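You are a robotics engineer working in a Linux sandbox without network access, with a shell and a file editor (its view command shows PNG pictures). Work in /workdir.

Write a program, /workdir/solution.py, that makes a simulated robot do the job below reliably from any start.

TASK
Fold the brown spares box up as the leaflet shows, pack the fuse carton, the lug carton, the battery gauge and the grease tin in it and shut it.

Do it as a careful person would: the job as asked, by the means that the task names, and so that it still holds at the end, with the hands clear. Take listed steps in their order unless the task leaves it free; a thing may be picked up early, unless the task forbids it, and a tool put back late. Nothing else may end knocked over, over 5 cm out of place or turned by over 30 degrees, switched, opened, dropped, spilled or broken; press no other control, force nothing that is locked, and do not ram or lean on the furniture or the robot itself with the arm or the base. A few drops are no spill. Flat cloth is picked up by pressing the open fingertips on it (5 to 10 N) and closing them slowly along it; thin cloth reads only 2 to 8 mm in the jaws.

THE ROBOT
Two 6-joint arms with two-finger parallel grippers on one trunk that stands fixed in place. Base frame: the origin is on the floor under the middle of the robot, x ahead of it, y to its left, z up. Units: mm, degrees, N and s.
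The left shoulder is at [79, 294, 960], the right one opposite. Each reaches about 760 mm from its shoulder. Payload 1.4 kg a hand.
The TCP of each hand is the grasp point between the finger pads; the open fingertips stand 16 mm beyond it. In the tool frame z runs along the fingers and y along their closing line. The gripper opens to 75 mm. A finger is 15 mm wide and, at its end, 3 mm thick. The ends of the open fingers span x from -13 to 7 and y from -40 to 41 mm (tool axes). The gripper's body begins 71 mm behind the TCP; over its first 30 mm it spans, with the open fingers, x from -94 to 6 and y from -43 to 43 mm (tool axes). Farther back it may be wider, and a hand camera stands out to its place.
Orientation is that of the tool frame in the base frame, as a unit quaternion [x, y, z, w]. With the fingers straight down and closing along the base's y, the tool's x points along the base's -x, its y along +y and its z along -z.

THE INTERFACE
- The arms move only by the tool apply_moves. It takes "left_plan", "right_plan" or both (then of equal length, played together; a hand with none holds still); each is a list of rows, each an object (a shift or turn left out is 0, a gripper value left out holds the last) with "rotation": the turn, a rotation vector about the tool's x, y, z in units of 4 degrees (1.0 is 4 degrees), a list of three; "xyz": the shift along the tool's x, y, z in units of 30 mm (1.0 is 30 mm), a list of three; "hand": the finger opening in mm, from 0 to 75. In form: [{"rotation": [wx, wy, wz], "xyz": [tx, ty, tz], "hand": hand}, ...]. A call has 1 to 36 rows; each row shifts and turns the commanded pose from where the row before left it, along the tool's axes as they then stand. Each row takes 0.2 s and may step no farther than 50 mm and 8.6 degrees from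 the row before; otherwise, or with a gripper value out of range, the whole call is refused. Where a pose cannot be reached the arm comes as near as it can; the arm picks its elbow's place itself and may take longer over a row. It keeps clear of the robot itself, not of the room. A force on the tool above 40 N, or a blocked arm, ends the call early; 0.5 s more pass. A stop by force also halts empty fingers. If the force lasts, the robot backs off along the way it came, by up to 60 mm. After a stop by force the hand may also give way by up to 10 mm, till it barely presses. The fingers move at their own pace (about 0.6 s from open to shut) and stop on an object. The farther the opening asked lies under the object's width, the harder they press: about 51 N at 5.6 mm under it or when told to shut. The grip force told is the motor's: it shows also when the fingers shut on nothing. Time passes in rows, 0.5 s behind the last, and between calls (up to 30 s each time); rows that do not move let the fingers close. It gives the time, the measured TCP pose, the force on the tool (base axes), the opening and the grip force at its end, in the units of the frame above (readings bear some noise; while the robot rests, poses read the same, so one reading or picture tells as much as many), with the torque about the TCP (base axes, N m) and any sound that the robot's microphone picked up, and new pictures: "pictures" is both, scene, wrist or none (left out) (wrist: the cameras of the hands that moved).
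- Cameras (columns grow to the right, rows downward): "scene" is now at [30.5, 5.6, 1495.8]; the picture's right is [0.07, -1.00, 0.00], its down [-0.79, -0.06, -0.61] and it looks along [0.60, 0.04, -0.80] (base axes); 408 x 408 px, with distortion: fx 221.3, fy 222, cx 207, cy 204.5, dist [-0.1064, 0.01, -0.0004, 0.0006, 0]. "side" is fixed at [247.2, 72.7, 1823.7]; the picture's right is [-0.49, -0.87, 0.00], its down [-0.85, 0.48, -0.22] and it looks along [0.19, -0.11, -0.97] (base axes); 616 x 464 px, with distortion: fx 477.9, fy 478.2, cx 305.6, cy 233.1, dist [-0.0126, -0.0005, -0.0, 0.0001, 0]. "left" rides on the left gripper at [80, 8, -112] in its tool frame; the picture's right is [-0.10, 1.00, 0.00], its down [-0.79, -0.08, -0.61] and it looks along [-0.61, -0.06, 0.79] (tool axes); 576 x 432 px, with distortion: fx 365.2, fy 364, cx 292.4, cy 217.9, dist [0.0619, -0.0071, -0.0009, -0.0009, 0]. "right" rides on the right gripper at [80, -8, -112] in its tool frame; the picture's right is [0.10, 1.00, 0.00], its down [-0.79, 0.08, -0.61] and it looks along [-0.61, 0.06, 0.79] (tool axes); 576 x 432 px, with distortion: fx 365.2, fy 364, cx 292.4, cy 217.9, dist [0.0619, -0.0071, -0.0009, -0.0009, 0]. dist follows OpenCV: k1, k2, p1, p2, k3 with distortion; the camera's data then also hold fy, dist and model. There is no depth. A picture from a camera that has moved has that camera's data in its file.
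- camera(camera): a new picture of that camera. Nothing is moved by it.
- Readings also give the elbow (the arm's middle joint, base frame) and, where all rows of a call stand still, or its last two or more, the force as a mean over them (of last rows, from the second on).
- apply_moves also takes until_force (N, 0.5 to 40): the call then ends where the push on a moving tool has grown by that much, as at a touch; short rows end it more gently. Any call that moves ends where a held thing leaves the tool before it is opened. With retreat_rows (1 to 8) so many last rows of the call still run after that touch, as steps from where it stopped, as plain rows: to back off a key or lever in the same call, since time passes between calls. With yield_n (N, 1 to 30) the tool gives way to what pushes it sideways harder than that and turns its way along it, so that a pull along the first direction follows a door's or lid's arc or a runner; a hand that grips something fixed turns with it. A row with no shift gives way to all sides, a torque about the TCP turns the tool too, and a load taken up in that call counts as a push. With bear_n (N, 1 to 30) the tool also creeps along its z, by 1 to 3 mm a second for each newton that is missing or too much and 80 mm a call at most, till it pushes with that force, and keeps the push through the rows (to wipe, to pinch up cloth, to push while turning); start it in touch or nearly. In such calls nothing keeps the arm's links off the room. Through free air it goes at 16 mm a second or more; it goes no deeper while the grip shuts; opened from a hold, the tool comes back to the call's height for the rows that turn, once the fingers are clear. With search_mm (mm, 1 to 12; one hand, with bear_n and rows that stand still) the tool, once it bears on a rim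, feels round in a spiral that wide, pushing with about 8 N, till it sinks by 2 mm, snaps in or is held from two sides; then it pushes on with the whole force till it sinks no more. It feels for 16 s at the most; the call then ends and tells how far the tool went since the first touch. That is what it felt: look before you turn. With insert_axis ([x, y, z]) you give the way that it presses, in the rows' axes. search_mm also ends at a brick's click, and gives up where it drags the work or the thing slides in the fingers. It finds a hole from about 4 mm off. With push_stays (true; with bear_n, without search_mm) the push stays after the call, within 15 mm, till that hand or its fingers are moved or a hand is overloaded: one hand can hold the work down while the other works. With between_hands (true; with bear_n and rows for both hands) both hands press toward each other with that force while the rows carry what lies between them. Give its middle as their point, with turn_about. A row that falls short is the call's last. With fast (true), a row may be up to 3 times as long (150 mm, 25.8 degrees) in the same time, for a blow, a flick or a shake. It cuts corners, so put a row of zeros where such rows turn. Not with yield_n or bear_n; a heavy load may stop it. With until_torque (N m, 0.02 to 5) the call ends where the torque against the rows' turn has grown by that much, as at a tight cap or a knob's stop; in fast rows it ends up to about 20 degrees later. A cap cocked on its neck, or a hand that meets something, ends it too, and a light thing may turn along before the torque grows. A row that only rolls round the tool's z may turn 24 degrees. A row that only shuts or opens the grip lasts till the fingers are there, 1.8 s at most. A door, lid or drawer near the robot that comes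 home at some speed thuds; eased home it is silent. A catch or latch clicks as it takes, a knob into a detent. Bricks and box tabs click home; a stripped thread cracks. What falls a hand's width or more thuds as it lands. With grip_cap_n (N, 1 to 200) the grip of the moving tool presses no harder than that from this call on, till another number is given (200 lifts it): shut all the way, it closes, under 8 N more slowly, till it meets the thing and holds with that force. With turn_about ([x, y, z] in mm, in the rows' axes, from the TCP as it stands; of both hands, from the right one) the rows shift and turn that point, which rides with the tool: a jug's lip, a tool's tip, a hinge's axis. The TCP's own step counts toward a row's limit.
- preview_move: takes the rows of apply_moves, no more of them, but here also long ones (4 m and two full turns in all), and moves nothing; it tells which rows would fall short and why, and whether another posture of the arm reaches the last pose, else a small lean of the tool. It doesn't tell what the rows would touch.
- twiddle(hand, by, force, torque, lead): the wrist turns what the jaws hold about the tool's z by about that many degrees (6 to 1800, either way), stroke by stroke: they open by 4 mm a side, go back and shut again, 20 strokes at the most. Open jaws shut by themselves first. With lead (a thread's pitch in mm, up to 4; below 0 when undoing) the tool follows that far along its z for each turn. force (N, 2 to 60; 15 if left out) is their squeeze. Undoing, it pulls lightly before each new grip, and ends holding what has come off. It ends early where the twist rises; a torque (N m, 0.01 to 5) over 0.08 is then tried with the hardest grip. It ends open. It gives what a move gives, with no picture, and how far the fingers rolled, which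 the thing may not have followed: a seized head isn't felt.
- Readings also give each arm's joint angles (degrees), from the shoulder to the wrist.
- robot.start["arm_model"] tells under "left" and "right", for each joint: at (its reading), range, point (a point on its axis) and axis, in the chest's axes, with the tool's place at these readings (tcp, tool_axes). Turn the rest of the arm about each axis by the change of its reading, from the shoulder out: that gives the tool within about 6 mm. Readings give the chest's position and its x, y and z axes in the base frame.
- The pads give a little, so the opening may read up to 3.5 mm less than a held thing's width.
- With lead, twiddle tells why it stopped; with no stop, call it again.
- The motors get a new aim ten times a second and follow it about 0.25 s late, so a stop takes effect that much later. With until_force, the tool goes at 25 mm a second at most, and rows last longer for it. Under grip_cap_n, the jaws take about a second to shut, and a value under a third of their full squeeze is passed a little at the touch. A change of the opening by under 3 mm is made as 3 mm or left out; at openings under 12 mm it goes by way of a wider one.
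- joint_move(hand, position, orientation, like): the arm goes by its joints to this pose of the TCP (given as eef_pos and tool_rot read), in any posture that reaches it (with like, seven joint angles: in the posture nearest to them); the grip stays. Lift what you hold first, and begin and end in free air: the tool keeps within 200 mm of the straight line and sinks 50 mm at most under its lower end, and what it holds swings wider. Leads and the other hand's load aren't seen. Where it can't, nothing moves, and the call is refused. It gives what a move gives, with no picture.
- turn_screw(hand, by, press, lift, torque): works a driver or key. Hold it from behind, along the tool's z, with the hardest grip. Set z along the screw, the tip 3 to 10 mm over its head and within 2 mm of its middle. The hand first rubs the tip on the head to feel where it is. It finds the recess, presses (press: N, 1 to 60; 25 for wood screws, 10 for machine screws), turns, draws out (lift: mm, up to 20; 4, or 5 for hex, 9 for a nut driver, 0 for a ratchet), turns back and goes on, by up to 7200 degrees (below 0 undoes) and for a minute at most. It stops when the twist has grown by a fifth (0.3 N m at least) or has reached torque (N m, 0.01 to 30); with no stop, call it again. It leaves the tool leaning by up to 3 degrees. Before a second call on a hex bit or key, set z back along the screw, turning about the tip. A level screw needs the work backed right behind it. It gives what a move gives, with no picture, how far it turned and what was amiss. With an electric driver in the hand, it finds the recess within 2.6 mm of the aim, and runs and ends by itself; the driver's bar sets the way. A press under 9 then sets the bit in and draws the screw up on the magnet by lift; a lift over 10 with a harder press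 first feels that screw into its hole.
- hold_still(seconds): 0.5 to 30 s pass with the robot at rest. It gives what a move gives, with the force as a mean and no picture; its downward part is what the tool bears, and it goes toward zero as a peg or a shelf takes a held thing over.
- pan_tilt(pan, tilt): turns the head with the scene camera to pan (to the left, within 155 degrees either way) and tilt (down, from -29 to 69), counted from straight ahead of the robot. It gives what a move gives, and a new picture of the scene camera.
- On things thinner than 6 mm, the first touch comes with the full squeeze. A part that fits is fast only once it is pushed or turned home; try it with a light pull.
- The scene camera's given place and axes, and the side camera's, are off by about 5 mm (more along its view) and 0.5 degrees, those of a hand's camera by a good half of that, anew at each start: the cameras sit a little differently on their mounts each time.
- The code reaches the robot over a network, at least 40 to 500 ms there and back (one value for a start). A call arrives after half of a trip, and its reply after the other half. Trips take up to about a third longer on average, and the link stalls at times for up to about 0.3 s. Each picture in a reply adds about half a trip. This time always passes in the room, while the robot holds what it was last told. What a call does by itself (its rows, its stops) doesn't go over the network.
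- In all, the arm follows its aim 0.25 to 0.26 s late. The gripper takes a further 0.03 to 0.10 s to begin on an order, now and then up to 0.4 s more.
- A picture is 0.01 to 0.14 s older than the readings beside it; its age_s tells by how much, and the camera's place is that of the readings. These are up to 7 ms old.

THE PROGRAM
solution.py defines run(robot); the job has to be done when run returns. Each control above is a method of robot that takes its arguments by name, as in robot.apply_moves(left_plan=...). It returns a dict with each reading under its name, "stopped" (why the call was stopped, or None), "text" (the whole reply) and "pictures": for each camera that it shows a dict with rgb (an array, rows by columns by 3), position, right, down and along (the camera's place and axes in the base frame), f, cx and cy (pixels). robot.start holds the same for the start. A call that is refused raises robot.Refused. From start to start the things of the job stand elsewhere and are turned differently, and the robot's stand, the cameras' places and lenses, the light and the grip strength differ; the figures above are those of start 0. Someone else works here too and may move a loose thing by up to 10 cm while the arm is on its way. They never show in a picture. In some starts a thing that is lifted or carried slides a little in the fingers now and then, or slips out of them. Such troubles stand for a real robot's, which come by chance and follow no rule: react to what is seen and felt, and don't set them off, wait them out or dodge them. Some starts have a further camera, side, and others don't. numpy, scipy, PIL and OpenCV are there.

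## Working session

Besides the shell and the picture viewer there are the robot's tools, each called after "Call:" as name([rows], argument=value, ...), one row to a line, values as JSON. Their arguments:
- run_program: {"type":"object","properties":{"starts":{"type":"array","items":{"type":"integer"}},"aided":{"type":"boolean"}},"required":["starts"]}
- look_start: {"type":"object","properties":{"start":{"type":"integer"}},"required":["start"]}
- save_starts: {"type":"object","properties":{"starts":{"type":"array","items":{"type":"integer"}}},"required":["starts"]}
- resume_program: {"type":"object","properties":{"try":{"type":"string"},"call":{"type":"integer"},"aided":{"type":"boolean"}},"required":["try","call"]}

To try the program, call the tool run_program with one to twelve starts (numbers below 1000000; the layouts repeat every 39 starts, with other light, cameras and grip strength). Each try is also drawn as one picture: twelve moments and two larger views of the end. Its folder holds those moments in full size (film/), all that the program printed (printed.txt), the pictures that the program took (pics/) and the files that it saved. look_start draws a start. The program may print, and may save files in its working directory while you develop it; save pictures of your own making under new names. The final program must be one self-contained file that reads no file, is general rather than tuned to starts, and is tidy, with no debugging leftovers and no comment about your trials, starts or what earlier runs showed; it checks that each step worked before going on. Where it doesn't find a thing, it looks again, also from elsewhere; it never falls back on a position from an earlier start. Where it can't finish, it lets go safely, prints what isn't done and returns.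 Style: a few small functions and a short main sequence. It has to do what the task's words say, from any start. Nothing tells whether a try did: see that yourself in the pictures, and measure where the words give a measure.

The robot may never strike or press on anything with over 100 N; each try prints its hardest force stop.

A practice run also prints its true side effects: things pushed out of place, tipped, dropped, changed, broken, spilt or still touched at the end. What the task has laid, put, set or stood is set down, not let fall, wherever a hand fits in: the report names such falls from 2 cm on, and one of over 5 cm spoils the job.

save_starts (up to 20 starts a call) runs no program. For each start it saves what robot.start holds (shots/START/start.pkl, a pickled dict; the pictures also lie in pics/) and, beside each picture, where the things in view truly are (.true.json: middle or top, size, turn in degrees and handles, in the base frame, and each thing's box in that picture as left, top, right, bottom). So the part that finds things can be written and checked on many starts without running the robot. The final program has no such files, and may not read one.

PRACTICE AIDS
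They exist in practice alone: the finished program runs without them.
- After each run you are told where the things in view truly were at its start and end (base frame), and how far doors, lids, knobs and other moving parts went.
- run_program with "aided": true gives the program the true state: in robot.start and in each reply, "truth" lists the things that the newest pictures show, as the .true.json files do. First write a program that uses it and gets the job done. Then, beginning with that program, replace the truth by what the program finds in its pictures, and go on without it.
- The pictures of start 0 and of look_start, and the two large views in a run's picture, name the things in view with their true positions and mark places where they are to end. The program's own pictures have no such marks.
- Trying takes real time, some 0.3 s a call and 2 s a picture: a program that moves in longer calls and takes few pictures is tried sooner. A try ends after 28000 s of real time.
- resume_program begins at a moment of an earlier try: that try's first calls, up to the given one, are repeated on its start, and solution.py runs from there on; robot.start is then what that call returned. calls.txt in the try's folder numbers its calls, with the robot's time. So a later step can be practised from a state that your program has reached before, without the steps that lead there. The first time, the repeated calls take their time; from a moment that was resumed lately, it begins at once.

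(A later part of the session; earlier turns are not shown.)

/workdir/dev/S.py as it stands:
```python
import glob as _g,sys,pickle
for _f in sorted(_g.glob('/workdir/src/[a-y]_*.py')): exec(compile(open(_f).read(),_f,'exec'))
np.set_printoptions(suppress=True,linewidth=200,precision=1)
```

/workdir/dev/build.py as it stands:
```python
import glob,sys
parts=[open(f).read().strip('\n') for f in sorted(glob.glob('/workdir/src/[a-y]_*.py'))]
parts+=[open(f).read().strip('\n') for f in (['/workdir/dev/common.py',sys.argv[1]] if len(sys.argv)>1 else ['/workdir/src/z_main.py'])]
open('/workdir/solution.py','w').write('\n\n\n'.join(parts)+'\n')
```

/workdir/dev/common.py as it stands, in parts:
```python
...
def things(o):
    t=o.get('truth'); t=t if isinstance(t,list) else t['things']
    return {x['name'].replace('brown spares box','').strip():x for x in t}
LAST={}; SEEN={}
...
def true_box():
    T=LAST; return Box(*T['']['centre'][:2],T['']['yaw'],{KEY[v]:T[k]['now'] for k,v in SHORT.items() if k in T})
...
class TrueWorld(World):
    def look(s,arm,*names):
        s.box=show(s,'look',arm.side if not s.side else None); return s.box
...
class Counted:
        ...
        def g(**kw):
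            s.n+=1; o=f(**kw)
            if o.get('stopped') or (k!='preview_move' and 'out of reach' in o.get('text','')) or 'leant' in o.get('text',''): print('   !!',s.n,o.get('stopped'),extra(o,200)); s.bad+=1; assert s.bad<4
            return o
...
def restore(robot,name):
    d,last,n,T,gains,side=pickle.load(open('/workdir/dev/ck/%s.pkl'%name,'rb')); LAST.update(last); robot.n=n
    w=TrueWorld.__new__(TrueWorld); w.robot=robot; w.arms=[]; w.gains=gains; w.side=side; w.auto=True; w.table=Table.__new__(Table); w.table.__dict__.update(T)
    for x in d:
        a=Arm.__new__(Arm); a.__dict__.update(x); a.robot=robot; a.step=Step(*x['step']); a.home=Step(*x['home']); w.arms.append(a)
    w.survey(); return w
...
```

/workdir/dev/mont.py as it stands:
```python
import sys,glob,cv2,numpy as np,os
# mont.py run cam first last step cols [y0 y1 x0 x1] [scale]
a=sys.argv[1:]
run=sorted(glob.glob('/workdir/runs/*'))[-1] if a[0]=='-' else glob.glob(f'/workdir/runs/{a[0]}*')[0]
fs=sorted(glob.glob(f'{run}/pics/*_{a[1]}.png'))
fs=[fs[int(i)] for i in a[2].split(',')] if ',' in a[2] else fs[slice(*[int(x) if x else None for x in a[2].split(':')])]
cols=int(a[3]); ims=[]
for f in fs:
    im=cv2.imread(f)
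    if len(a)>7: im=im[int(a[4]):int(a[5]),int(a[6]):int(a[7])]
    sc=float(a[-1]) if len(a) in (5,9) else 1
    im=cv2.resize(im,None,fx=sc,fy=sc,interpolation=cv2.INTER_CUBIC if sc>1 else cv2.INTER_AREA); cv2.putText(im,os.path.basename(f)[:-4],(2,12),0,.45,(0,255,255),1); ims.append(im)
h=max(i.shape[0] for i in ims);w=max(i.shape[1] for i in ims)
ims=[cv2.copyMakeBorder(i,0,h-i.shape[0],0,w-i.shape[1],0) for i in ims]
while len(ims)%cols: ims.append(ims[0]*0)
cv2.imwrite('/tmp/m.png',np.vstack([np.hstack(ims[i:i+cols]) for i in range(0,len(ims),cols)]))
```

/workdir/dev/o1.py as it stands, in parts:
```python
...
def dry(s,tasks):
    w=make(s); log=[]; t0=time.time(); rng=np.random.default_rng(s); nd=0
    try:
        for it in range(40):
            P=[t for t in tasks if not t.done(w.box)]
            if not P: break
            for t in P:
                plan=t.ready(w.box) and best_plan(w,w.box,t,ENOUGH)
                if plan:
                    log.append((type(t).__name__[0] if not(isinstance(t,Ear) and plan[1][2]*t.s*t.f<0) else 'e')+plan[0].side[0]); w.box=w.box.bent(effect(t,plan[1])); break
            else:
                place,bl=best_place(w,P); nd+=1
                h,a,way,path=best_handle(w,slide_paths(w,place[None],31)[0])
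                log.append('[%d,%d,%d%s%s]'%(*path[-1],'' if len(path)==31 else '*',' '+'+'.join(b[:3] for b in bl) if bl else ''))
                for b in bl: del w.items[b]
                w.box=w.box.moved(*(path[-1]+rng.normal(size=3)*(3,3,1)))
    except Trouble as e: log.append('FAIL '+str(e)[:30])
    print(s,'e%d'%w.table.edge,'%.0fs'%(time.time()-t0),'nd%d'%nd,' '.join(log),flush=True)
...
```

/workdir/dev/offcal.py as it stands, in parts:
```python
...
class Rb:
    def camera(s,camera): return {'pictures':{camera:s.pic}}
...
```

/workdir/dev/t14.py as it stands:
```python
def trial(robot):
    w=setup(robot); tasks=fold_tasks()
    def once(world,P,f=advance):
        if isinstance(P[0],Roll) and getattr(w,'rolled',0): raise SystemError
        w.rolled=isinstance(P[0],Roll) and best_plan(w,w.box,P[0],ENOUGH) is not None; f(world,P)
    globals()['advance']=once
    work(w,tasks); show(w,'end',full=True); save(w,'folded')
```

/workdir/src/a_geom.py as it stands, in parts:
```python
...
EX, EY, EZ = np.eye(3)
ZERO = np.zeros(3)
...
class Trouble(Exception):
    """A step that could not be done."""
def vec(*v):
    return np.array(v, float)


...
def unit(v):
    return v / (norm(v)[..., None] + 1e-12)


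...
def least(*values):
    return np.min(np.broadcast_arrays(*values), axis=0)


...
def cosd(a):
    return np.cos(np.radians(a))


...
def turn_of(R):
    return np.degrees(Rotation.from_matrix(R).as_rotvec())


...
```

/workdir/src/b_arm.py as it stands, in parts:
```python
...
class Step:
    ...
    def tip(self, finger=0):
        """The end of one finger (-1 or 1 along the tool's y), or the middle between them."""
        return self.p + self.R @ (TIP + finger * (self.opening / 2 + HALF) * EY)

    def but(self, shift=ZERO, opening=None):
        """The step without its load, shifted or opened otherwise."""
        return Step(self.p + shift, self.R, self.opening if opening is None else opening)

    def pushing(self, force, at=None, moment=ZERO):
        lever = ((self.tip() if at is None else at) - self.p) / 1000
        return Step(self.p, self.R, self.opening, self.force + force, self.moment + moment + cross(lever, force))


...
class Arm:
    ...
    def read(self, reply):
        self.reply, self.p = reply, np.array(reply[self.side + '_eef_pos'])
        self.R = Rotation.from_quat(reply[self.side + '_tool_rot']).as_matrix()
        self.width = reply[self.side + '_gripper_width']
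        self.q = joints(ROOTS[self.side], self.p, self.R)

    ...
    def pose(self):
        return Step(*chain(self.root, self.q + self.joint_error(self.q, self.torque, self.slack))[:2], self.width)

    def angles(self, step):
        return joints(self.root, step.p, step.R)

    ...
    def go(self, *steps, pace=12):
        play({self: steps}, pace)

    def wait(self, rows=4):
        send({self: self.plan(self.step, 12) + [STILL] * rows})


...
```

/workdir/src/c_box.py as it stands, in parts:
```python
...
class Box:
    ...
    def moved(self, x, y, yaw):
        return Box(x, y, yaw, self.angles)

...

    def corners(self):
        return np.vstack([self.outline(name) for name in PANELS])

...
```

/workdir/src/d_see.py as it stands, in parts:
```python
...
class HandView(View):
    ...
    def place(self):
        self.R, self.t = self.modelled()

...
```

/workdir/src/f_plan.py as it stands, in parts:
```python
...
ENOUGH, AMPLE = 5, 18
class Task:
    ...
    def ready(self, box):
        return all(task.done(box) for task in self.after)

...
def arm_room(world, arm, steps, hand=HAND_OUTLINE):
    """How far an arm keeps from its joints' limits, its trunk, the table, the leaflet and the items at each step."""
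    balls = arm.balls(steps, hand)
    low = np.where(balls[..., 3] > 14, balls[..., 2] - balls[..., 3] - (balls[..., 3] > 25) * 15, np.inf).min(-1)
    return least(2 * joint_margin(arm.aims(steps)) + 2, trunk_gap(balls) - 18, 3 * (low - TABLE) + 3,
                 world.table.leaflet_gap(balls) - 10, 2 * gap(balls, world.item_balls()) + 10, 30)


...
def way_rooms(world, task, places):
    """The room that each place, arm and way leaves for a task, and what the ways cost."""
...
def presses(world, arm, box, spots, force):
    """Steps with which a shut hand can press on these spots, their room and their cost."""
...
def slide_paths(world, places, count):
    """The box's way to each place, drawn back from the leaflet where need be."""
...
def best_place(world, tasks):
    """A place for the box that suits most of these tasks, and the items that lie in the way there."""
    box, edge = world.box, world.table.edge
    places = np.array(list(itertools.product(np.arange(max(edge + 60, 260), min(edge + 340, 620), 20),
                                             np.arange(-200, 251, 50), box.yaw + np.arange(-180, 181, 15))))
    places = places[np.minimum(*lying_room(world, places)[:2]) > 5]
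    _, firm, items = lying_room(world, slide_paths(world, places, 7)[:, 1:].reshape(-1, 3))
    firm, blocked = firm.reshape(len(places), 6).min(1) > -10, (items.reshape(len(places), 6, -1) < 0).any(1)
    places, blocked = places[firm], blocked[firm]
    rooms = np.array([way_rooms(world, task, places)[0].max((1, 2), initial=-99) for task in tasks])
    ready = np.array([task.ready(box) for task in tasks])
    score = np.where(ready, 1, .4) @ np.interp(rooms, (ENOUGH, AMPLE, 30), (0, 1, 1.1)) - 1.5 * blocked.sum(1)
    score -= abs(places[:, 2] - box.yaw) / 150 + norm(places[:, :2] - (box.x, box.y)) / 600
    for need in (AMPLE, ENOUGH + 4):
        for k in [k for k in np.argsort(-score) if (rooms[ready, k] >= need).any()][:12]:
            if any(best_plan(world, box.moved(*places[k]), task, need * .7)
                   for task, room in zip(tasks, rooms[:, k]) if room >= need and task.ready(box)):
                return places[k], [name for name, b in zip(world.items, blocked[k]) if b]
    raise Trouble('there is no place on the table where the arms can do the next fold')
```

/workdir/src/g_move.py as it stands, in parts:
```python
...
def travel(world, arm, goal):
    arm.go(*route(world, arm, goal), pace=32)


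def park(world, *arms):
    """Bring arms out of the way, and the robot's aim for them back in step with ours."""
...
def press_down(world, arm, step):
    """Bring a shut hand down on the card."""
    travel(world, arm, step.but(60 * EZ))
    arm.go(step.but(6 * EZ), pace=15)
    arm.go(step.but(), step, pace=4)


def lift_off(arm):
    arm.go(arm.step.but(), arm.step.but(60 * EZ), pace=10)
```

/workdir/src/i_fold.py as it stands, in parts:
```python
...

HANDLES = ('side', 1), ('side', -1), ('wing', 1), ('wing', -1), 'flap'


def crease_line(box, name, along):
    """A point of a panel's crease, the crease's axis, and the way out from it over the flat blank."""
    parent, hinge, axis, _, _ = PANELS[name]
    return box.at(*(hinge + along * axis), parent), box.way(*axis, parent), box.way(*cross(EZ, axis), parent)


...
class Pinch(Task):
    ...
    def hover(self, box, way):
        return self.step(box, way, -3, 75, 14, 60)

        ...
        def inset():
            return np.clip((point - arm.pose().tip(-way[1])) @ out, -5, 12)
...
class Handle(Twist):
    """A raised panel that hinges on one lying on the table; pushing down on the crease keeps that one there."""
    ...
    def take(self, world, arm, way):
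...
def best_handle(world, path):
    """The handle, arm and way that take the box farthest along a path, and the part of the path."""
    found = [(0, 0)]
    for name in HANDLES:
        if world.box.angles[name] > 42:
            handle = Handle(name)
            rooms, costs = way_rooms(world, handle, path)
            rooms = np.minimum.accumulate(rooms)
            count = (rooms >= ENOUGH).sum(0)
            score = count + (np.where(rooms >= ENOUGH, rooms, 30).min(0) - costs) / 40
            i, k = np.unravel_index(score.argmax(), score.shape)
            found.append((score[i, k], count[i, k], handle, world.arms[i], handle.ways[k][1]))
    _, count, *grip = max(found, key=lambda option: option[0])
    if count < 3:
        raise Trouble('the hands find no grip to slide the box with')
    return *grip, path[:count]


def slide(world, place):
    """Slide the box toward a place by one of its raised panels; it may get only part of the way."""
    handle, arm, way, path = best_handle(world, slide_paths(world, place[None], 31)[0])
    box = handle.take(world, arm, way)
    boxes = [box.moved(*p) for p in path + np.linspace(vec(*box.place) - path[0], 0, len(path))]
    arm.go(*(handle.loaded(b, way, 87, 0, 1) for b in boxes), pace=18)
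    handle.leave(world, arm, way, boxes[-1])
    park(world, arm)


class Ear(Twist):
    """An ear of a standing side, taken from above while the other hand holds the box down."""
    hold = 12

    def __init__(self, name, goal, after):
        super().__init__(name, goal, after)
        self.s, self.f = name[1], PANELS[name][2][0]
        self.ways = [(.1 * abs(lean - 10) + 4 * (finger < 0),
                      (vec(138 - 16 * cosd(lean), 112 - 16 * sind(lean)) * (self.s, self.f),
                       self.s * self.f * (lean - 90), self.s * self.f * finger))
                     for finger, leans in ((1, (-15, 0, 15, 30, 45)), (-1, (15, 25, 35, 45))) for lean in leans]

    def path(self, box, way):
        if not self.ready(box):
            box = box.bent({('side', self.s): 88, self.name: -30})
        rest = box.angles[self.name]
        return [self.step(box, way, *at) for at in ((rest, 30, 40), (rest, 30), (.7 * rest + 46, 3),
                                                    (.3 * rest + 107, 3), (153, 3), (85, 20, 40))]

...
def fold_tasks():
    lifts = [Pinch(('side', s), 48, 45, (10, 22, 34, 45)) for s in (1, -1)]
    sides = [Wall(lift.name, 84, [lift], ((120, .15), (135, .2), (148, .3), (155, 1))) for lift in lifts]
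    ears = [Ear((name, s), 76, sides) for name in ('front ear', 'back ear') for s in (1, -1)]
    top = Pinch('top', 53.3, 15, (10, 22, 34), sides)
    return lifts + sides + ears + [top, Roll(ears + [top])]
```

```bash
cd /workdir; python3 - <<'E'
s=open('src/i_fold.py').read()
s=s.replace("HANDLES = ('side', 1), ('side', -1), ('wing', 1), ('wing', -1), 'flap'\n\n\n","")
s=s.replace('''    for name in HANDLES:
        if world.box.angles[name] > 42:
            handle = Handle(name)
            rooms, costs = way_rooms(world, handle, path)
            rooms = np.minimum.accumulate(rooms)
            count = (rooms >= ENOUGH).sum(0)
            score = count + (np.where(rooms >= ENOUGH, rooms, 30).min(0) - costs) / 40
            i, k = np.unravel_index(score.argmax(), score.shape)
            found.append((score[i, k], count[i, k], handle, world.arms[i], handle.ways[k][1]))
''','''    for handle in map(Handle, world.box.handles()):
        rooms, costs = way_rooms(world, handle, path)
        rooms = np.minimum.accumulate(rooms)
        count = (rooms >= ENOUGH).sum(0)
        score = count + (np.where(rooms >= ENOUGH, rooms, 30).min(0) - costs) / 40
        i, k = np.unravel_index(score.argmax(), score.shape)
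        found.append((score[i, k], count[i, k], handle, world.arms[i], handle.ways[k][1]))
''')
s=s.replace('''    _, count, *grip = max(found, key=lambda option: option[0])
    if count < 3:
        raise Trouble('the hands find no grip to slide the box with')
    return *grip, path[:count]


def slide(world, place):
    """Slide the box toward a place by one of its raised panels; it may get only part of the way."""
    handle, arm, way, path = best_handle(world, slide_paths(world, place[None], 31)[0])
    box = handle.take(world, arm, way)
''','''    _, count, *grip = max(found, key=lambda option: option[0])
    return (*grip, path[:count]) if count > 2 else None


def best_tow(world, shift):
    """The arm and its step to pull the box along with one fingertip."""
    found = []
    for arm in world.arms:
        steps, room, cost = presses(world, arm, world.box, [(x, 45) for x in (0, 30, -30)], 7)
        room = least(room, *(arm_room(world, arm, steps.but(shift + up * EZ)) for up in (0, 60)))
        found += [(room[k] - cost[k], arm, steps[k]) for k in np.argsort(cost - room)[:1] if room[k] > ENOUGH]
    if not found:
        raise Trouble('the hands find no grip to slide the box with')
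    return max(found, key=lambda option: option[0])[1:]


def tow(world, place):
    shift = (place - world.box.place) * (1, 1, 0)
    arm, step = best_tow(world, shift)
    press_down(world, arm, step)
    arm.go(*(step.but(part * shift).pushing(step.force + 3.3 * unit(shift)) for part in (.1, 1)), pace=8)
    lift_off(arm)
    world.box = world.box.moved(*place[:2], world.box.yaw)
    park(world, arm)


def slide(world, place):
    """Slide the box toward a place, by a raised panel if there is one; it may get only part of the way."""
    grip = best_handle(world, slide_paths(world, place[None], 31)[0])
    if not grip:
        return tow(world, place)
    handle, arm, way, path = grip
    box = handle.take(world, arm, way)
''')
open('src/i_fold.py','w').write(s)
s=open('src/c_box.py').read()
s=s.replace('''    def corners(self):''','''    def handles(self):
        """The sides that stand high enough to be taken by their faces."""
        return [('side', s) for s in (1, -1) if self.angles['side', s] > 42]

    def corners(self):''')
open('src/c_box.py','w').write(s)
s=open('src/f_plan.py').read()
s=s.replace('''    places = np.array(list(itertools.product(np.arange(max(edge + 60, 260), min(edge + 340, 620), 20),
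                                             np.arange(-200, 251, 50), box.yaw + np.arange(-180, 181, 15))))
''','''    places = np.array(list(itertools.product(np.arange(max(edge + 62, 260), min(edge + 340, 620), 20),
                                             np.arange(-200, 251, 50),
                                             box.yaw + (np.arange(-180, 181, 15) if box.handles() else ZERO[:1]))))
''')
s=s.replace("    ready = np.array([task.ready(box) for task in tasks])\n","    ready = np.array([task.ready(box) for task in tasks])\n    if box.handles():\n        grips = np.max([way_rooms(world, Handle(name), places)[0] for name in box.handles()], axis=(0, 2, 3))\n        rooms = np.minimum(rooms, grips)\n")
open('src/f_plan.py','w').write(s)
s=open('dev/o1.py').read()
s=s.replace("h,a,way,path=best_handle(w,slide_paths(w,place[None],31)[0])","g=best_handle(w,slide_paths(w,place[None],31)[0])\n                if g: path=g[-1]\n                else: best_tow(w,(place-w.box.place)*(1,1,0)); path=[vec(*place[:2],w.box.yaw)]*31; log.append('T')")
open('dev/o1.py','w').write(s)
E
cd dev; export OMP_NUM_THREADS=1 OPENBLAS_NUM_THREADS=1; (python3 o1.py $(seq 0 2 38) > /tmp/a.txt & python3 o1.py $(seq 1 2 38) > /tmp/b.txt; wait); sort -n /tmp/a.txt /tmp/b.txt | cut -c1-210
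```

```text
0 e274 10s nd3 Pl Wl [456,100,-169] Pl [436,100,-213] Wr El El Pl [376,50,-182] el er Rl
1 e198 6s nd4 Pl [380,100,191] Pl Wl [360,-150,116] Wr El Pr [300,-50,176] el er [400,50,177] El Rl
2 e266 14s nd4 Pl Pl Wl [408,100,-216] Wr El Pl [428,100,-171] el El [337,28,-71*] El [368,0,-25] Rr
3 e198 5s nd4 Pl Pl Wl [320,250,86] Wl Pl [300,100,11] er el [320,50,41] Er [420,-100,10 bat] Er Rr
4 e314 6s nd3 T [376,50,-179 bat] Pl Wl [476,50,-222] Pr Wr El El [376,50,-177] el er Pl Rl
5 e230 15s nd3 Pr Wr [432,0,169] Pr [452,100,153] Wr El El Pl [372,50,183] el er Rl
6 e194 7s nd2 Pr Pr Wr [440,100,-29] Wr El El Pl [400,0,-1] er el Rr
7 e226 5s nd2 Pl Pl Wl [368,-50,-228] Wr El Pl [388,50,-183] el El er Rl
8 e238 6s nd1 Pr Pr Wr Wr El Pl [400,50,-7] er El el Rr
9 e274 6s nd3 T [356,0,-13] Pr Wr [456,0,30] Pl Wl Er Er Pr [396,0,0] er el Rr
10 e282 8s nd4 Pr Wr [427,-109,10*] [404,-100,39] Pr Wl Er Pr [404,-100,-5] er Er [404,0,-155] Er Rl
11 e230 22s nd4 Pl Pl Wl [492,-50,-148] Wl Er Er Pr [452,50,-161] el [312,100,-72] El [432,50,-131] Rl
12 e234 5s nd2 Pr [416,0,145] Pr Wr Wr El Pl [396,50,175] el El er Rl
13 e210 12s nd5 Pl Pl Wl [312,50,-127] Wl Er [352,150,-156] el [392,150,-155] Pl [372,250,-231 lug] El [452,0,-336] Er Rr
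14 e190 4s nd2 Pl Pr Wr Wr El Pl [380,50,173] el er [420,50,171] El Rl
15 e326 7s nd2 Pl Pl Wl [468,150,-34] Wr El El Pl [388,50,-3] er el Rr
16 e290 9s nd3 T [432,-50,-5 fus] Pr Wr [452,0,-33] Pr Wr El El Pr [372,0,-4] er el Rr
17 e370 13s nd5 T [432,150,-166] Pl Wl [512,250,-136] Pl [472,-49,-31] Wr er El El [457,15,-1*] Pr [452,48,13*] el Rr
18 e278 10s nd3 Pl Pl Wl [380,0,-224] Wr El Pl [420,100,-178] el El [360,50,-177] er Rl
19 e222 9s nd3 Pl [424,50,-157] Pl Wl [444,-50,-141] Wl Er Er Pr [364,50,-173] el er Rl
20 e322 10s nd3 T [424,-50,157] Pr Wr [464,-50,143] Pr Wr El El [384,0,172] el er Pl Rl
21 e230 17s nd4 Pl Pl [412,200,149] Wr Wl El Pl [432,200,192] el El [452,200,131] el [452,200,161] Rl
22 e274 10s nd3 T [396,100,-180 bat] Pl Wl [456,50,-211] Pr Wr El El Pl [376,50,-182] el er Rl
23 e202 9s nd3 Pl Pl Wl [404,200,149] Wr El Pl [384,50,178] el er [424,100,176] El Rl
24 e314 14s nd5 T [416,250,175] Pl Wl [476,200,203] Pl [436,100,338] Wr El El Pl [455,224,214*] [456,250,185] El El Rl
25 e326 5s nd3 T [428,-50,160 bat] Pr Wr [488,0,144] Pr Wr El El [388,0,175] el er Pl Rl
26 e322 9s nd3 T [444,-50,154] Pr Wr [444,-50,140] Pr Wr El El [444,0,34] Er Er Pr Rr
27 e322 8s nd2 Pl [464,-50,-36] Pr Wr Wr El El Pr [464,0,-140] Er Er Rl
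28 e198 9s nd4 Pr Wr [400,0,181] Pl [380,0,135] Wr El Pl [380,0,181] el er [440,0,167] El Rl
29 e274 6s nd3 T [396,0,165] Pr Wr [456,0,149] Pr Wr El El Pl [376,50,179] el er Rl
30 e226 6s nd3 Pl Pl Wr Wr El Pl [388,150,200] el El [288,100,199] er [348,150,201] Rl
31 e278 11s nd3 T [440,100,-176] Pl Pl Wl [440,100,-205] Wr El El Pl [340,100,-175] el er Rl
32 e322 6s nd3 T [444,-100,154 gre] Pr Wr [444,-50,138] Pr Wr El El [384,-50,182] el er Pl Rl
33 e326 4s nd3 T [388,0,-174] Pr Wl [468,0,-218] Pr Wr El El [388,0,-187] el er Pl Rl
34 e234 7s nd4 T [416,-50,176] Pr Pr Wr [416,-50,208] Wl Er Pr [436,0,193] Er el [356,0,193] er Rl
35 e362 3s nd3 T [424,-150,-174 bat] Pr Wr [464,-50,-232] Pr Wr El El [484,-50,-337] Er Er Pr Rr
36 e222 4s nd1 Pr Pr Wr Wr El El Pl [304,100,186] el er Rl
37 e234 5s nd2 Pl Pr Wr Wr El Pl [356,50,179] el er [416,100,177] El Rl
38 e194 4s nd3 Pl Wl [380,0,-183] Pr [360,50,-212] Wr El Pl [400,0,-181] el El er Rl
```

```bash
cd /workdir/dev; python3 build.py t14.py
```

```text
(no output)
```

Call:
run_program(starts=[0], aided=true)

```text
start 0: the program ran to its end; ended at 1995 s after 919 calls; force stops 0; side effects: none; picture: runs/043_start0/film.png
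truly, at the start (base frame, mm): brown spares box middle [416.0, 65.0, 741.0], turned -169.0 degrees; fuse carton middle [366.0, 419.0, 749.0], turned 59.0 degrees; brown spares box inside top [416.0, 64.0, 743.0], turned -169.0 degrees; lug carton middle [524.0, 359.0, 750.0], turned -31.0 degrees; battery gauge middle [457.0, -380.0, 750.0], turned 108.0 degrees; grease tin middle [522.0, -293.0, 749.0], turned 139.0 degrees; brown spares box inner wall middle [385.0, 217.0, 741.0], turned to 0.0 degrees (shut 90.0, open 0.0); brown spares box wall top middle [390.0, 191.0, 741.0], turned to -0.0 degrees (shut 90.0, open 0.0); brown spares box front wall middle [396.0, 164.0, 741.0], turned to -0.0 degrees (shut 90.0, open 0.0); brown spares box right front ear middle [277.0, 142.0, 741.0], turned to -0.0 degrees (shut 90.0, open 0.0); brown spares box right side middle [297.0, 42.0, 741.0], turned to 0.0 degrees (shut 90.0, open 0.0); brown spares box left front ear middle [514.0, 189.0, 741.0], turned to -0.0 degrees (shut 90.0, open 0.0); brown spares box left side middle [534.0, 89.0, 741.0], turned to 0.0 degrees (shut 90.0, open 0.0); brown spares box back wall middle [435.0, -33.0, 741.0], turned to -0.0 degrees (shut 90.0, open 0.0); brown spares box right back ear middle [317.0, -57.0, 741.0], turned to 0.0 degrees (shut 90.0, open 0.0); brown spares box left back ear middle [553.0, -9.0, 741.0], turned to 0.0 degrees (shut 90.0, open 0.0)
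truly, at the end (base frame, mm): brown spares box middle [319.0, -144.0, 742.0], turned 154.0 degrees; fuse carton middle [366.0, 419.0, 749.0], turned 59.0 degrees; brown spares box inside top [319.0, -145.0, 743.0], turned 154.0 degrees; lug carton middle [524.0, 359.0, 750.0], turned -31.0 degrees; battery gauge middle [457.0, -380.0, 750.0], turned 108.0 degrees; grease tin middle [522.0, -293.0, 749.0], turned 139.0 degrees; brown spares box lid flap middle [195.0, -403.0, 742.0], turned to 0.1 degrees (shut 90.0, open 0.0); brown spares box left lid wing middle [333.0, -371.0, 742.0], turned to 0.2 degrees (shut 90.0, open 0.0); brown spares box lid middle [235.0, -321.0, 741.0], turned to 0.0 degrees (shut 90.0, open 0.0); brown spares box left back ear middle [351.0, -243.0, 767.0], turned to 84.5 degrees (shut 90.0, open 0.0); brown spares box right lid wing middle [134.0, -276.0, 742.0], turned to 0.2 degrees (shut 90.0, open 0.0); brown spares box back wall middle [276.0, -234.0, 742.0], turned to -0.0 degrees (shut 90.0, open 0.0); brown spares box right back ear middle [224.0, -181.0, 766.0], turned to 86.9 degrees (shut 90.0, open 0.0); brown spares box left side middle [408.0, -186.0, 766.0], turned to 86.1 degrees (shut 90.0, open 0.0); brown spares box right side middle [232.0, -102.0, 766.0], turned to 88.6 degrees (shut 90.0, open 0.0)
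truly, parts that move: brown spares box inner wall turns from 90 (shut) to 0 (open) degrees: 0 at the start, -0.1 to 95.6 on the way, 54.4 at the end; brown spares box wall top turns from 90 (shut) to 0 (open) degrees: -0 at the start, -1.6 to 11.8 on the way, 1.3 at the end; brown spares box front wall turns from 90 (shut) to 0 (open) degrees: -0 at the start, -1 to 2.2 on the way, -0.1 at the end; brown spares box right front ear turns from 90 (shut) to 0 (open) degrees: -0 at the start, -53 to 153.5 on the way, 84 at the end; brown spares box right side turns from 90 (shut) to 0 (open) degrees: 0 at the start, 0 to 154.5 on the way, 88.6 at the end; brown spares box left front ear turns from 90 (shut) to 0 (open) degrees: -0 at the start, -58.5 to 0.1 on the way, -30.7 at the end; brown spares box left side turns from 90 (shut) to 0 (open) degrees: 0 at the start, 0 to 156.1 on the way, 86.1 at the end; brown spares box back wall turns from 90 (shut) to 0 (open) degrees: -0 at the start, -2.8 to 0.3 on the way, -0 at the end
```

```bash
cd /workdir; dev/p 200 | sed 's/np.float64//g; s/array//g'
```

```text
  ## survey 416.0 65.0 -169.0  
table 278.0 [687.    9.9 740. ] 0.8352441
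DO lifting the left side left (-30, 1, 12) 
   call 7 t 8 cpu 1
  ## look 416.0 65.0 -169.0  
  ## look 413.0 64.0 -168.0  
  ## look 412.0 64.0 -168.0  ls=1
  ## look 410.0 63.0 -167.0  ls=4
  ## look 410.0 63.0 -167.0  ls=19
DO lifting the left side left (-30, 1, 12) 
   call 57 t 111 cpu 1
  ## look 410.0 63.0 -167.0  
  ## look 411.0 63.0 -167.0  ls=35
  ## look 404.0 59.0 -167.0  ls=53
DO folding the left side left (([-117.5,  -30. ]), 15, -1) 
   call 83 t 170 cpu 1
  ## look 404.0 59.0 -167.0  
  ## look 412.0 53.0 -165.0  lfe=-32 lbe=-33 ls=91
DRAG [ 412.   53. -165.] -> [ 440.  100. -165.] []
   call 96 t 227 cpu 4
  ## look 412.0 53.0 -165.0  
  ## look 434.0 96.0 -164.0  ls=86
  ## survey 434.0 96.0 -164.0  
DO lifting the right side left (-30, -1, -12) 
   call 107 t 259 cpu 4
  ## look 434.0 96.0 -164.0  
  ## look 432.0 96.0 -164.0  rbe=1
  ## look 427.0 95.0 -164.0  
  ## look 431.0 96.0 -164.0  
  ## look 446.0 99.0 -165.0  
DO lifting the right side left (0, -1, -12) 
   call 152 t 343 cpu 4
  ## look 446.0 99.0 -165.0  
  ## look 450.0 99.0 -165.0  
  ## look 444.0 98.0 -165.0  
  ## look 447.0 98.0 -165.0  rfe=1
  ## look 440.0 98.0 -164.0  
DO lifting the right side left (-30, -1, -12) 
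   call 196 t 423 cpu 5
  ## look 440.0 98.0 -164.0  
  ## look 442.0 97.0 -165.0  
  ## look 439.0 96.0 -165.0  
  ## look 442.0 97.0 -164.0  
  ## look 433.0 95.0 -164.0  
DO lifting the right side left (-30, -1, -12) 
   call 240 t 503 cpu 5
  ## look 433.0 95.0 -164.0  
  ## look 436.0 95.0 -164.0  
  ## look 428.0 93.0 -164.0  
  ## look 421.0 92.0 -164.0  
  ## look 416.0 91.0 -163.0  rfe=0
DRAG [ 416.   91. -163.] -> [ 440.  150. -163.] []
   call 284 t 586 cpu 8
  ## look 416.0 91.0 -163.0  lbe=-32
  ## look 435.0 145.0 -162.0  ls=85
  ## survey 435.0 145.0 -162.0  
DO lifting the right side left (-30, -1, -12) 
   call 295 t 616 cpu 8
  ## look 435.0 145.0 -162.0  
  ## look 426.0 143.0 -161.0  
  ## look 417.0 141.0 -161.0  
  ## look 419.0 142.0 -161.0  
  ## look 411.0 140.0 -161.0  rfe=1
DRAG [ 411.  140. -161.] -> [ 440.  100. -161.] []
   call 338 t 694 cpu 11
  ## look 411.0 140.0 -161.0  
  ## look 434.0 97.0 -160.0  ls=86
  ## survey 434.0 97.0 -160.0  
DO lifting the right side left (-30, -1, -12) 
   call 349 t 725 cpu 11
  ## look 434.0 97.0 -160.0  
  ## look 424.0 95.0 -160.0  
  ## look 413.0 92.0 -159.0  
  ## look 413.0 92.0 -159.0  
  ## look 408.0 90.0 -158.0  
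DRAG [ 408.   90. -158.] -> [ 440.  100. -158.] []
   call 392 t 804 cpu 14
  ## look 408.0 90.0 -158.0  
  ## look 433.0 97.0 -157.0  
  ## survey 433.0 97.0 -157.0  
DO lifting the right side left (-30, -1, -12) 
   call 403 t 836 cpu 15
  ## look 433.0 97.0 -157.0  
  ## look 434.0 97.0 -157.0  
  ## look 452.0 103.0 -159.0  
  ## look 455.0 102.0 -159.0  
  ## look 460.0 104.0 -159.0  
DO lifting the right side left (0, -1, -12) 
   call 450 t 925 cpu 15
  ## look 460.0 104.0 -159.0  
  ## look 457.0 103.0 -159.0  
  ## look 458.0 103.0 -159.0  
  ## look 462.0 103.0 -160.0  
  ## look 466.0 102.0 -161.0  rs=4
DO lifting the right side left (30, -1, -12) 
   call 497 t 1015 cpu 15
  ## look 466.0 102.0 -161.0  lfe=-31
  ## look 464.0 102.0 -160.0  rfe=0 rs=17
  ## look 463.0 103.0 -160.0  rs=33
  ## look 471.0 107.0 -160.0  rs=51
DRAG [ 471.  107. -160.] -> [ 460.  100. -205.] []
   call 536 t 1096 cpu 20
  ## look 471.0 107.0 -160.0  
  ## look 470.0 95.0 156.0  
  ## survey 470.0 95.0 156.0  
DRAG [470.  95. 156.] -> [440. 100. 156.] []
   call 547 t 1126 cpu 24
  ## look 470.0 95.0 156.0  
  ## look 458.0 97.0 157.0  
  ## survey 458.0 97.0 157.0  
DRAG [458.  97. 157.] -> [440. 100. 157.] []
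   call 558 t 1156 cpu 28
  ## look 458.0 97.0 157.0  
  ## look 451.0 98.0 158.0  
  ## survey 451.0 98.0 158.0  
DRAG [451.  98. 158.] -> [420. 150. 158.] []
   call 569 t 1187 cpu 31
  ## look 451.0 98.0 158.0  
  ## look 430.0 144.0 157.0  
  ## survey 430.0 144.0 157.0  
DO folding the right side right (([117.5,  30. ]), 30, -1) 
   call 580 t 1217 cpu 31
  ## look 430.0 144.0 157.0  
  ## look 431.0 150.0 158.0  rfe=-29 rbe=-29 rs=90
DO folding the right front ear left (([ 122., -112.]), (90.0), (-1.0)) (([-60., 170.,   3.]), ([ 0.,  0., -1.]))
   call 594 t 1280 cpu 32
  ## look 431.0 150.0 158.0  
  ## look 430.0 150.0 158.0  rfe=84
DO folding the right back ear left (([122.5, 116.1]), (-105.0), (1.0)) (([-60., 240.,   3.]), ([ 0.,  0., -1.]))
   call 613 t 1352 cpu 32
  ## look 430.0 150.0 158.0  
  ## look 436.0 149.0 157.0  rbe=87 rs=89 bw=-1 lid=1
DO lifting the top left (-30, 1, 0) 
   call 632 t 1426 cpu 32
  ## look 436.0 149.0 157.0  
  ## look 430.0 132.0 157.0  iw=9 wt=-2 fw=-1 bw=0
  ## look 431.0 131.0 157.0  iw=18 wt=1 fw=0
  ## look 432.0 132.0 156.0  iw=25
  ## look 432.0 132.0 156.0  iw=32
DO lifting the top left (0, 1, 0) 
   call 683 t 1528 cpu 32
  ## look 432.0 132.0 156.0  
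  ## look 433.0 128.0 156.0  iw=44 fw=1
  ## look 427.0 113.0 156.0  iw=50 fw=0
  ## look 424.0 102.0 156.0  iw=52
  ## look 418.0 87.0 156.0  
DO lifting the top left (0, 1, 0) 
   call 728 t 1608 cpu 33
  ## look 418.0 87.0 156.0  
  ## look 411.0 74.0 155.0  
  ## look 406.0 59.0 155.0  iw=53
  ## look 403.0 51.0 155.0  
  ## look 399.0 39.0 154.0  
DO lifting the top left (0, 1, 0) 
   call 771 t 1687 cpu 33
  ## look 399.0 39.0 154.0  
  ## look 395.0 30.0 154.0  
  ## look 388.0 15.0 155.0  
  ## look 383.0 0.0 155.0  
  ## look 379.0 -13.0 155.0  
DO lifting the top left (0, 1, 0) 
   call 814 t 1763 cpu 33
  ## look 379.0 -13.0 155.0  
  ## look 375.0 -22.0 155.0  
  ## look 367.0 -36.0 155.0  
  ## look 362.0 -49.0 155.0  
  ## look 355.0 -64.0 155.0  iw=54
DO folding the left back ear right (([-122.5,  107.9]), (75.0), (1.0)) (([  60., -100.,    3.]), ([-0.2,  0.1, -1. ]))
   call 857 t 1843 cpu 33
  ## look 355.0 -64.0 155.0  lid=0
  ## look 354.0 -65.0 155.0  lbe=84
DO lifting the top left (0, 1, 0) 
   call 876 t 1914 cpu 33
  ## look 355.0 -65.0 155.0  
  ## look 345.0 -88.0 155.0  
  ## look 334.0 -111.0 155.0  
  ## look 327.0 -127.0 155.0  
  ## look 319.0 -144.0 154.0  
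Traceback (most recent call last):
  File "solution.py", line 1460, in run
    try: trial(Counted(robot))
         ~~~~~^^^^^^^^^^^^^^^^
  File "solution.py", line 1472, in trial
    work(w,tasks); show(w,'end',full=True); save(w,'folded')
    ~~~~^^^^^^^^^
  File "solution.py", line 1383, in work
    raise Trouble('%s did not work' % pending[0])
<run_path>.Trouble: folding the left front ear did not work
```

```bash
cd /workdir/dev
cat > t15.py <<'E'
def lpinch(w,P,arm,way,fi=12,fo=4,cap=14,rolls=(10,22,34,45),pics=True,bias=0,ins=4,M=.2,N=15):
    box=w.box; point,axis,out=crease_line(box,P.name,way[0]); opening=P.width*cosd(box.angles[P.name])+9; level=-np.degrees(np.arcsin(3/opening)); log=[]
    at=lambda *a,**k:P.step(box,way,*a,**k); inset=lambda:np.clip((point-arm.pose().tip(-way[1]))@out,-5,12)
    def st(tag,pic=pics):
        p=arm.pose(); i,o=p.tip(-way[1])-point,p.tip(way[1])-point; s='%s in(%.1f %.1f) out(%.1f %.1f) w%.1f g%.0f'%(tag,i@out,i[2]+1.5,o@out,o[2]+1.5,arm.width,arm.reply[arm.side+'_gripper_force'])
        if pic: LAST.update(things(w.robot.camera(camera=arm.side))); b=true_box(); s+=' box %.0f a%.0f'%((b.t-box.t)@out,b.angles[P.name])
        print('    ',s)
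    print(way,fi,fo,cap,bias)
    arm.go(at(level,opening,ins,30),at(level,opening,ins,6),pace=15); st('above',0)
    arm.go(at(level,opening,ins),at(level,opening,ins,inner=8,outer=7),pace=4); st('touch')
    level+=turn_of(arm.pose().R@arm.step.R.T)@axis+bias; d,lift=inset(),(arm.pose().tip(-way[1])-arm.step.tip(-way[1]))[2]
    arm.go(at(level,opening,d,lift,fi,fo),pace=4); st('press',0)
    arm.grip=cap; arm.go(at(level,opening-9,d-3,lift,fi,fo),pace=3); arm.wait(); st('shut')
    for roll in rolls:
        d=inset(); arm.go(at(roll,arm.width,d,lift,N,moment=M),pace=6); st('r%d'%roll,pics and roll<30)
        if arm.width<35: break
    arm.go(at(10,arm.width,d,inner=4),pace=12); arm.grip=0; arm.go(arm.step.but(3*EZ,min(75,opening+8))); arm.go(P.hover(box,way),pace=20)
    return w.look(arm)
def trial(robot):
    w=restore(robot,'043_107'); P=fold_tasks()[0]; arm=w.arms[0]; way=(-30,-1,-12)
    travel(w,arm,P.hover(w.box,way)); w.look(arm)
    for i in range(3): lpinch(w,P,arm,way)
E
python3 build.py t15.py
```

```text
(no output)
```

Call:
resume_program(try="043_start0", call=107, aided=true)

```text
start 0: the program ran to its end; ended at 316 s after 42 calls; force stops 0; side effects: none; picture: runs/044_start0/film.png
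truly, at the start (base frame, mm): brown spares box middle [416.0, 65.0, 741.0], turned -169.0 degrees; fuse carton middle [366.0, 419.0, 749.0], turned 59.0 degrees; brown spares box inside top [416.0, 64.0, 743.0], turned -169.0 degrees; lug carton middle [524.0, 359.0, 750.0], turned -31.0 degrees; battery gauge middle [457.0, -380.0, 750.0], turned 108.0 degrees; grease tin middle [522.0, -293.0, 749.0], turned 139.0 degrees; brown spares box inner wall middle [385.0, 217.0, 741.0], turned to 0.0 degrees (shut 90.0, open 0.0); brown spares box wall top middle [390.0, 191.0, 741.0], turned to -0.0 degrees (shut 90.0, open 0.0); brown spares box front wall middle [396.0, 164.0, 741.0], turned to -0.0 degrees (shut 90.0, open 0.0); brown spares box right front ear middle [277.0, 142.0, 741.0], turned to -0.0 degrees (shut 90.0, open 0.0); brown spares box right side middle [297.0, 42.0, 741.0], turned to 0.0 degrees (shut 90.0, open 0.0); brown spares box left front ear middle [514.0, 189.0, 741.0], turned to -0.0 degrees (shut 90.0, open 0.0); brown spares box left side middle [534.0, 89.0, 741.0], turned to 0.0 degrees (shut 90.0, open 0.0); brown spares box back wall middle [435.0, -33.0, 741.0], turned to -0.0 degrees (shut 90.0, open 0.0); brown spares box right back ear middle [317.0, -57.0, 741.0], turned to 0.0 degrees (shut 90.0, open 0.0); brown spares box left back ear middle [553.0, -9.0, 741.0], turned to 0.0 degrees (shut 90.0, open 0.0)
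truly, at the end (base frame, mm): brown spares box middle [418.0, 94.0, 741.0], turned -163.0 degrees; fuse carton middle [366.0, 419.0, 749.0], turned 59.0 degrees; brown spares box inside top [419.0, 92.0, 743.0], turned -163.0 degrees; lug carton middle [524.0, 359.0, 750.0], turned -31.0 degrees; battery gauge middle [457.0, -380.0, 750.0], turned 108.0 degrees; grease tin middle [522.0, -293.0, 749.0], turned 139.0 degrees; brown spares box right side middle [303.0, 58.0, 742.0], turned to 0.0 degrees (shut 90.0, open 0.0); brown spares box right back ear middle [333.0, -37.0, 742.0], turned to 0.8 degrees (shut 90.0, open 0.0); brown spares box right front ear middle [273.0, 156.0, 742.0], turned to 0.4 degrees (shut 90.0, open 0.0); brown spares box back wall middle [448.0, -2.0, 742.0], turned to 0.0 degrees (shut 90.0, open 0.0); brown spares box right lid wing middle [372.0, -129.0, 742.0], turned to 0.1 degrees (shut 90.0, open 0.0); brown spares box front wall middle [389.0, 190.0, 742.0], turned to 0.0 degrees (shut 90.0, open 0.0); brown spares box wall top middle [380.0, 216.0, 742.0], turned to -0.0 degrees (shut 90.0, open 0.0); brown spares box lid middle [476.0, -94.0, 742.0], turned to -0.0 degrees (shut 90.0, open 0.0); brown spares box left side middle [512.0, 123.0, 766.0], turned to 86.0 degrees (shut 90.0, open 0.0); brown spares box inner wall middle [373.0, 242.0, 742.0], turned to -0.0 degrees (shut 90.0, open 0.0)
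truly, parts that move: brown spares box inner wall turns from 90 (shut) to 0 (open) degrees: 0 at the start, 0 to 0 on the way, -0 at the end; brown spares box wall top turns from 90 (shut) to 0 (open) degrees: -0 at the start, -0 to -0 on the way, -0 at the end; brown spares box front wall turns from 90 (shut) to 0 (open) degrees: -0 at the start, -0 to 0.5 on the way, 0 at the end; brown spares box right front ear turns from 90 (shut) to 0 (open) degrees: -0 at the start, -0 to 0.5 on the way, 0.4 at the end; brown spares box right side turns from 90 (shut) to 0 (open) degrees: 0 at the start, 0 to 0.5 on the way, 0 at the end; brown spares box left front ear turns from 90 (shut) to 0 (open) degrees: -0 at the start, -58.5 to 0.1 on the way, -32.4 at the end; brown spares box left side turns from 90 (shut) to 0 (open) degrees: 0 at the start, 0 to 156.1 on the way, 86 at the end; brown spares box back wall turns from 90 (shut) to 0 (open) degrees: -0 at the start, -0.1 to 0.3 on the way, 0 at the end
```

```bash
cd /workdir; dev/p 200 | sed 's/np.float64//g; s/array//g'; python3 dev/mont.py - left 0:8 4 130 330 170 420 1.9
```

```text
  ## survey 434.0 96.0 -164.0  lfe=-32 lbe=-33 ls=86
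  ## look 434.0 96.0 -164.0  
(-30, -1, -12) 12 4 14 0
     above in(1.2 7.9) out(61.5 5.3) w57.3 g0
     touch in(-0.1 7.1) out(59.9 4.2) w57.1 g0 box 0 a0
     press in(0.4 6.8) out(60.3 4.2) w56.9 g0
     shut in(7.7 6.4) out(50.6 4.4) w40.0 g10 box 4 a0
     r10 in(15.2 6.4) out(28.9 8.7) w10.9 g0 box 9 a0
  ## look 431.0 96.0 -164.0  
(-30, -1, -12) 12 4 14 0
     above in(-0.7 8.1) out(59.1 5.2) w56.9 g0
     touch in(-1.4 7.5) out(58.2 4.4) w56.7 g0 box 0 a0
     press in(-1.1 7.3) out(58.5 4.3) w56.6 g0
     shut in(9.4 6.8) out(50.9 4.9) w38.6 g9 box 4 a0
     r10 in(19.1 6.7) out(22.0 7.2) w0.0 g40 box 10 a0
  ## look 427.0 96.0 -163.0  rbe=1
(-30, -1, -12) 12 4 14 0
     above in(-1.8 9.5) out(58.6 6.5) w57.5 g0
     touch in(-2.1 7.5) out(57.7 4.7) w56.9 g0 box 0 a0
     press in(-1.8 7.4) out(58.0 4.6) w56.9 g0
     shut in(7.9 6.8) out(51.4 5.0) w40.6 g11 box 4 a0
     r10 in(12.3 6.8) out(38.4 11.2) w23.4 g0 box 7 a0
  ## look 418.0 94.0 -163.0  
```

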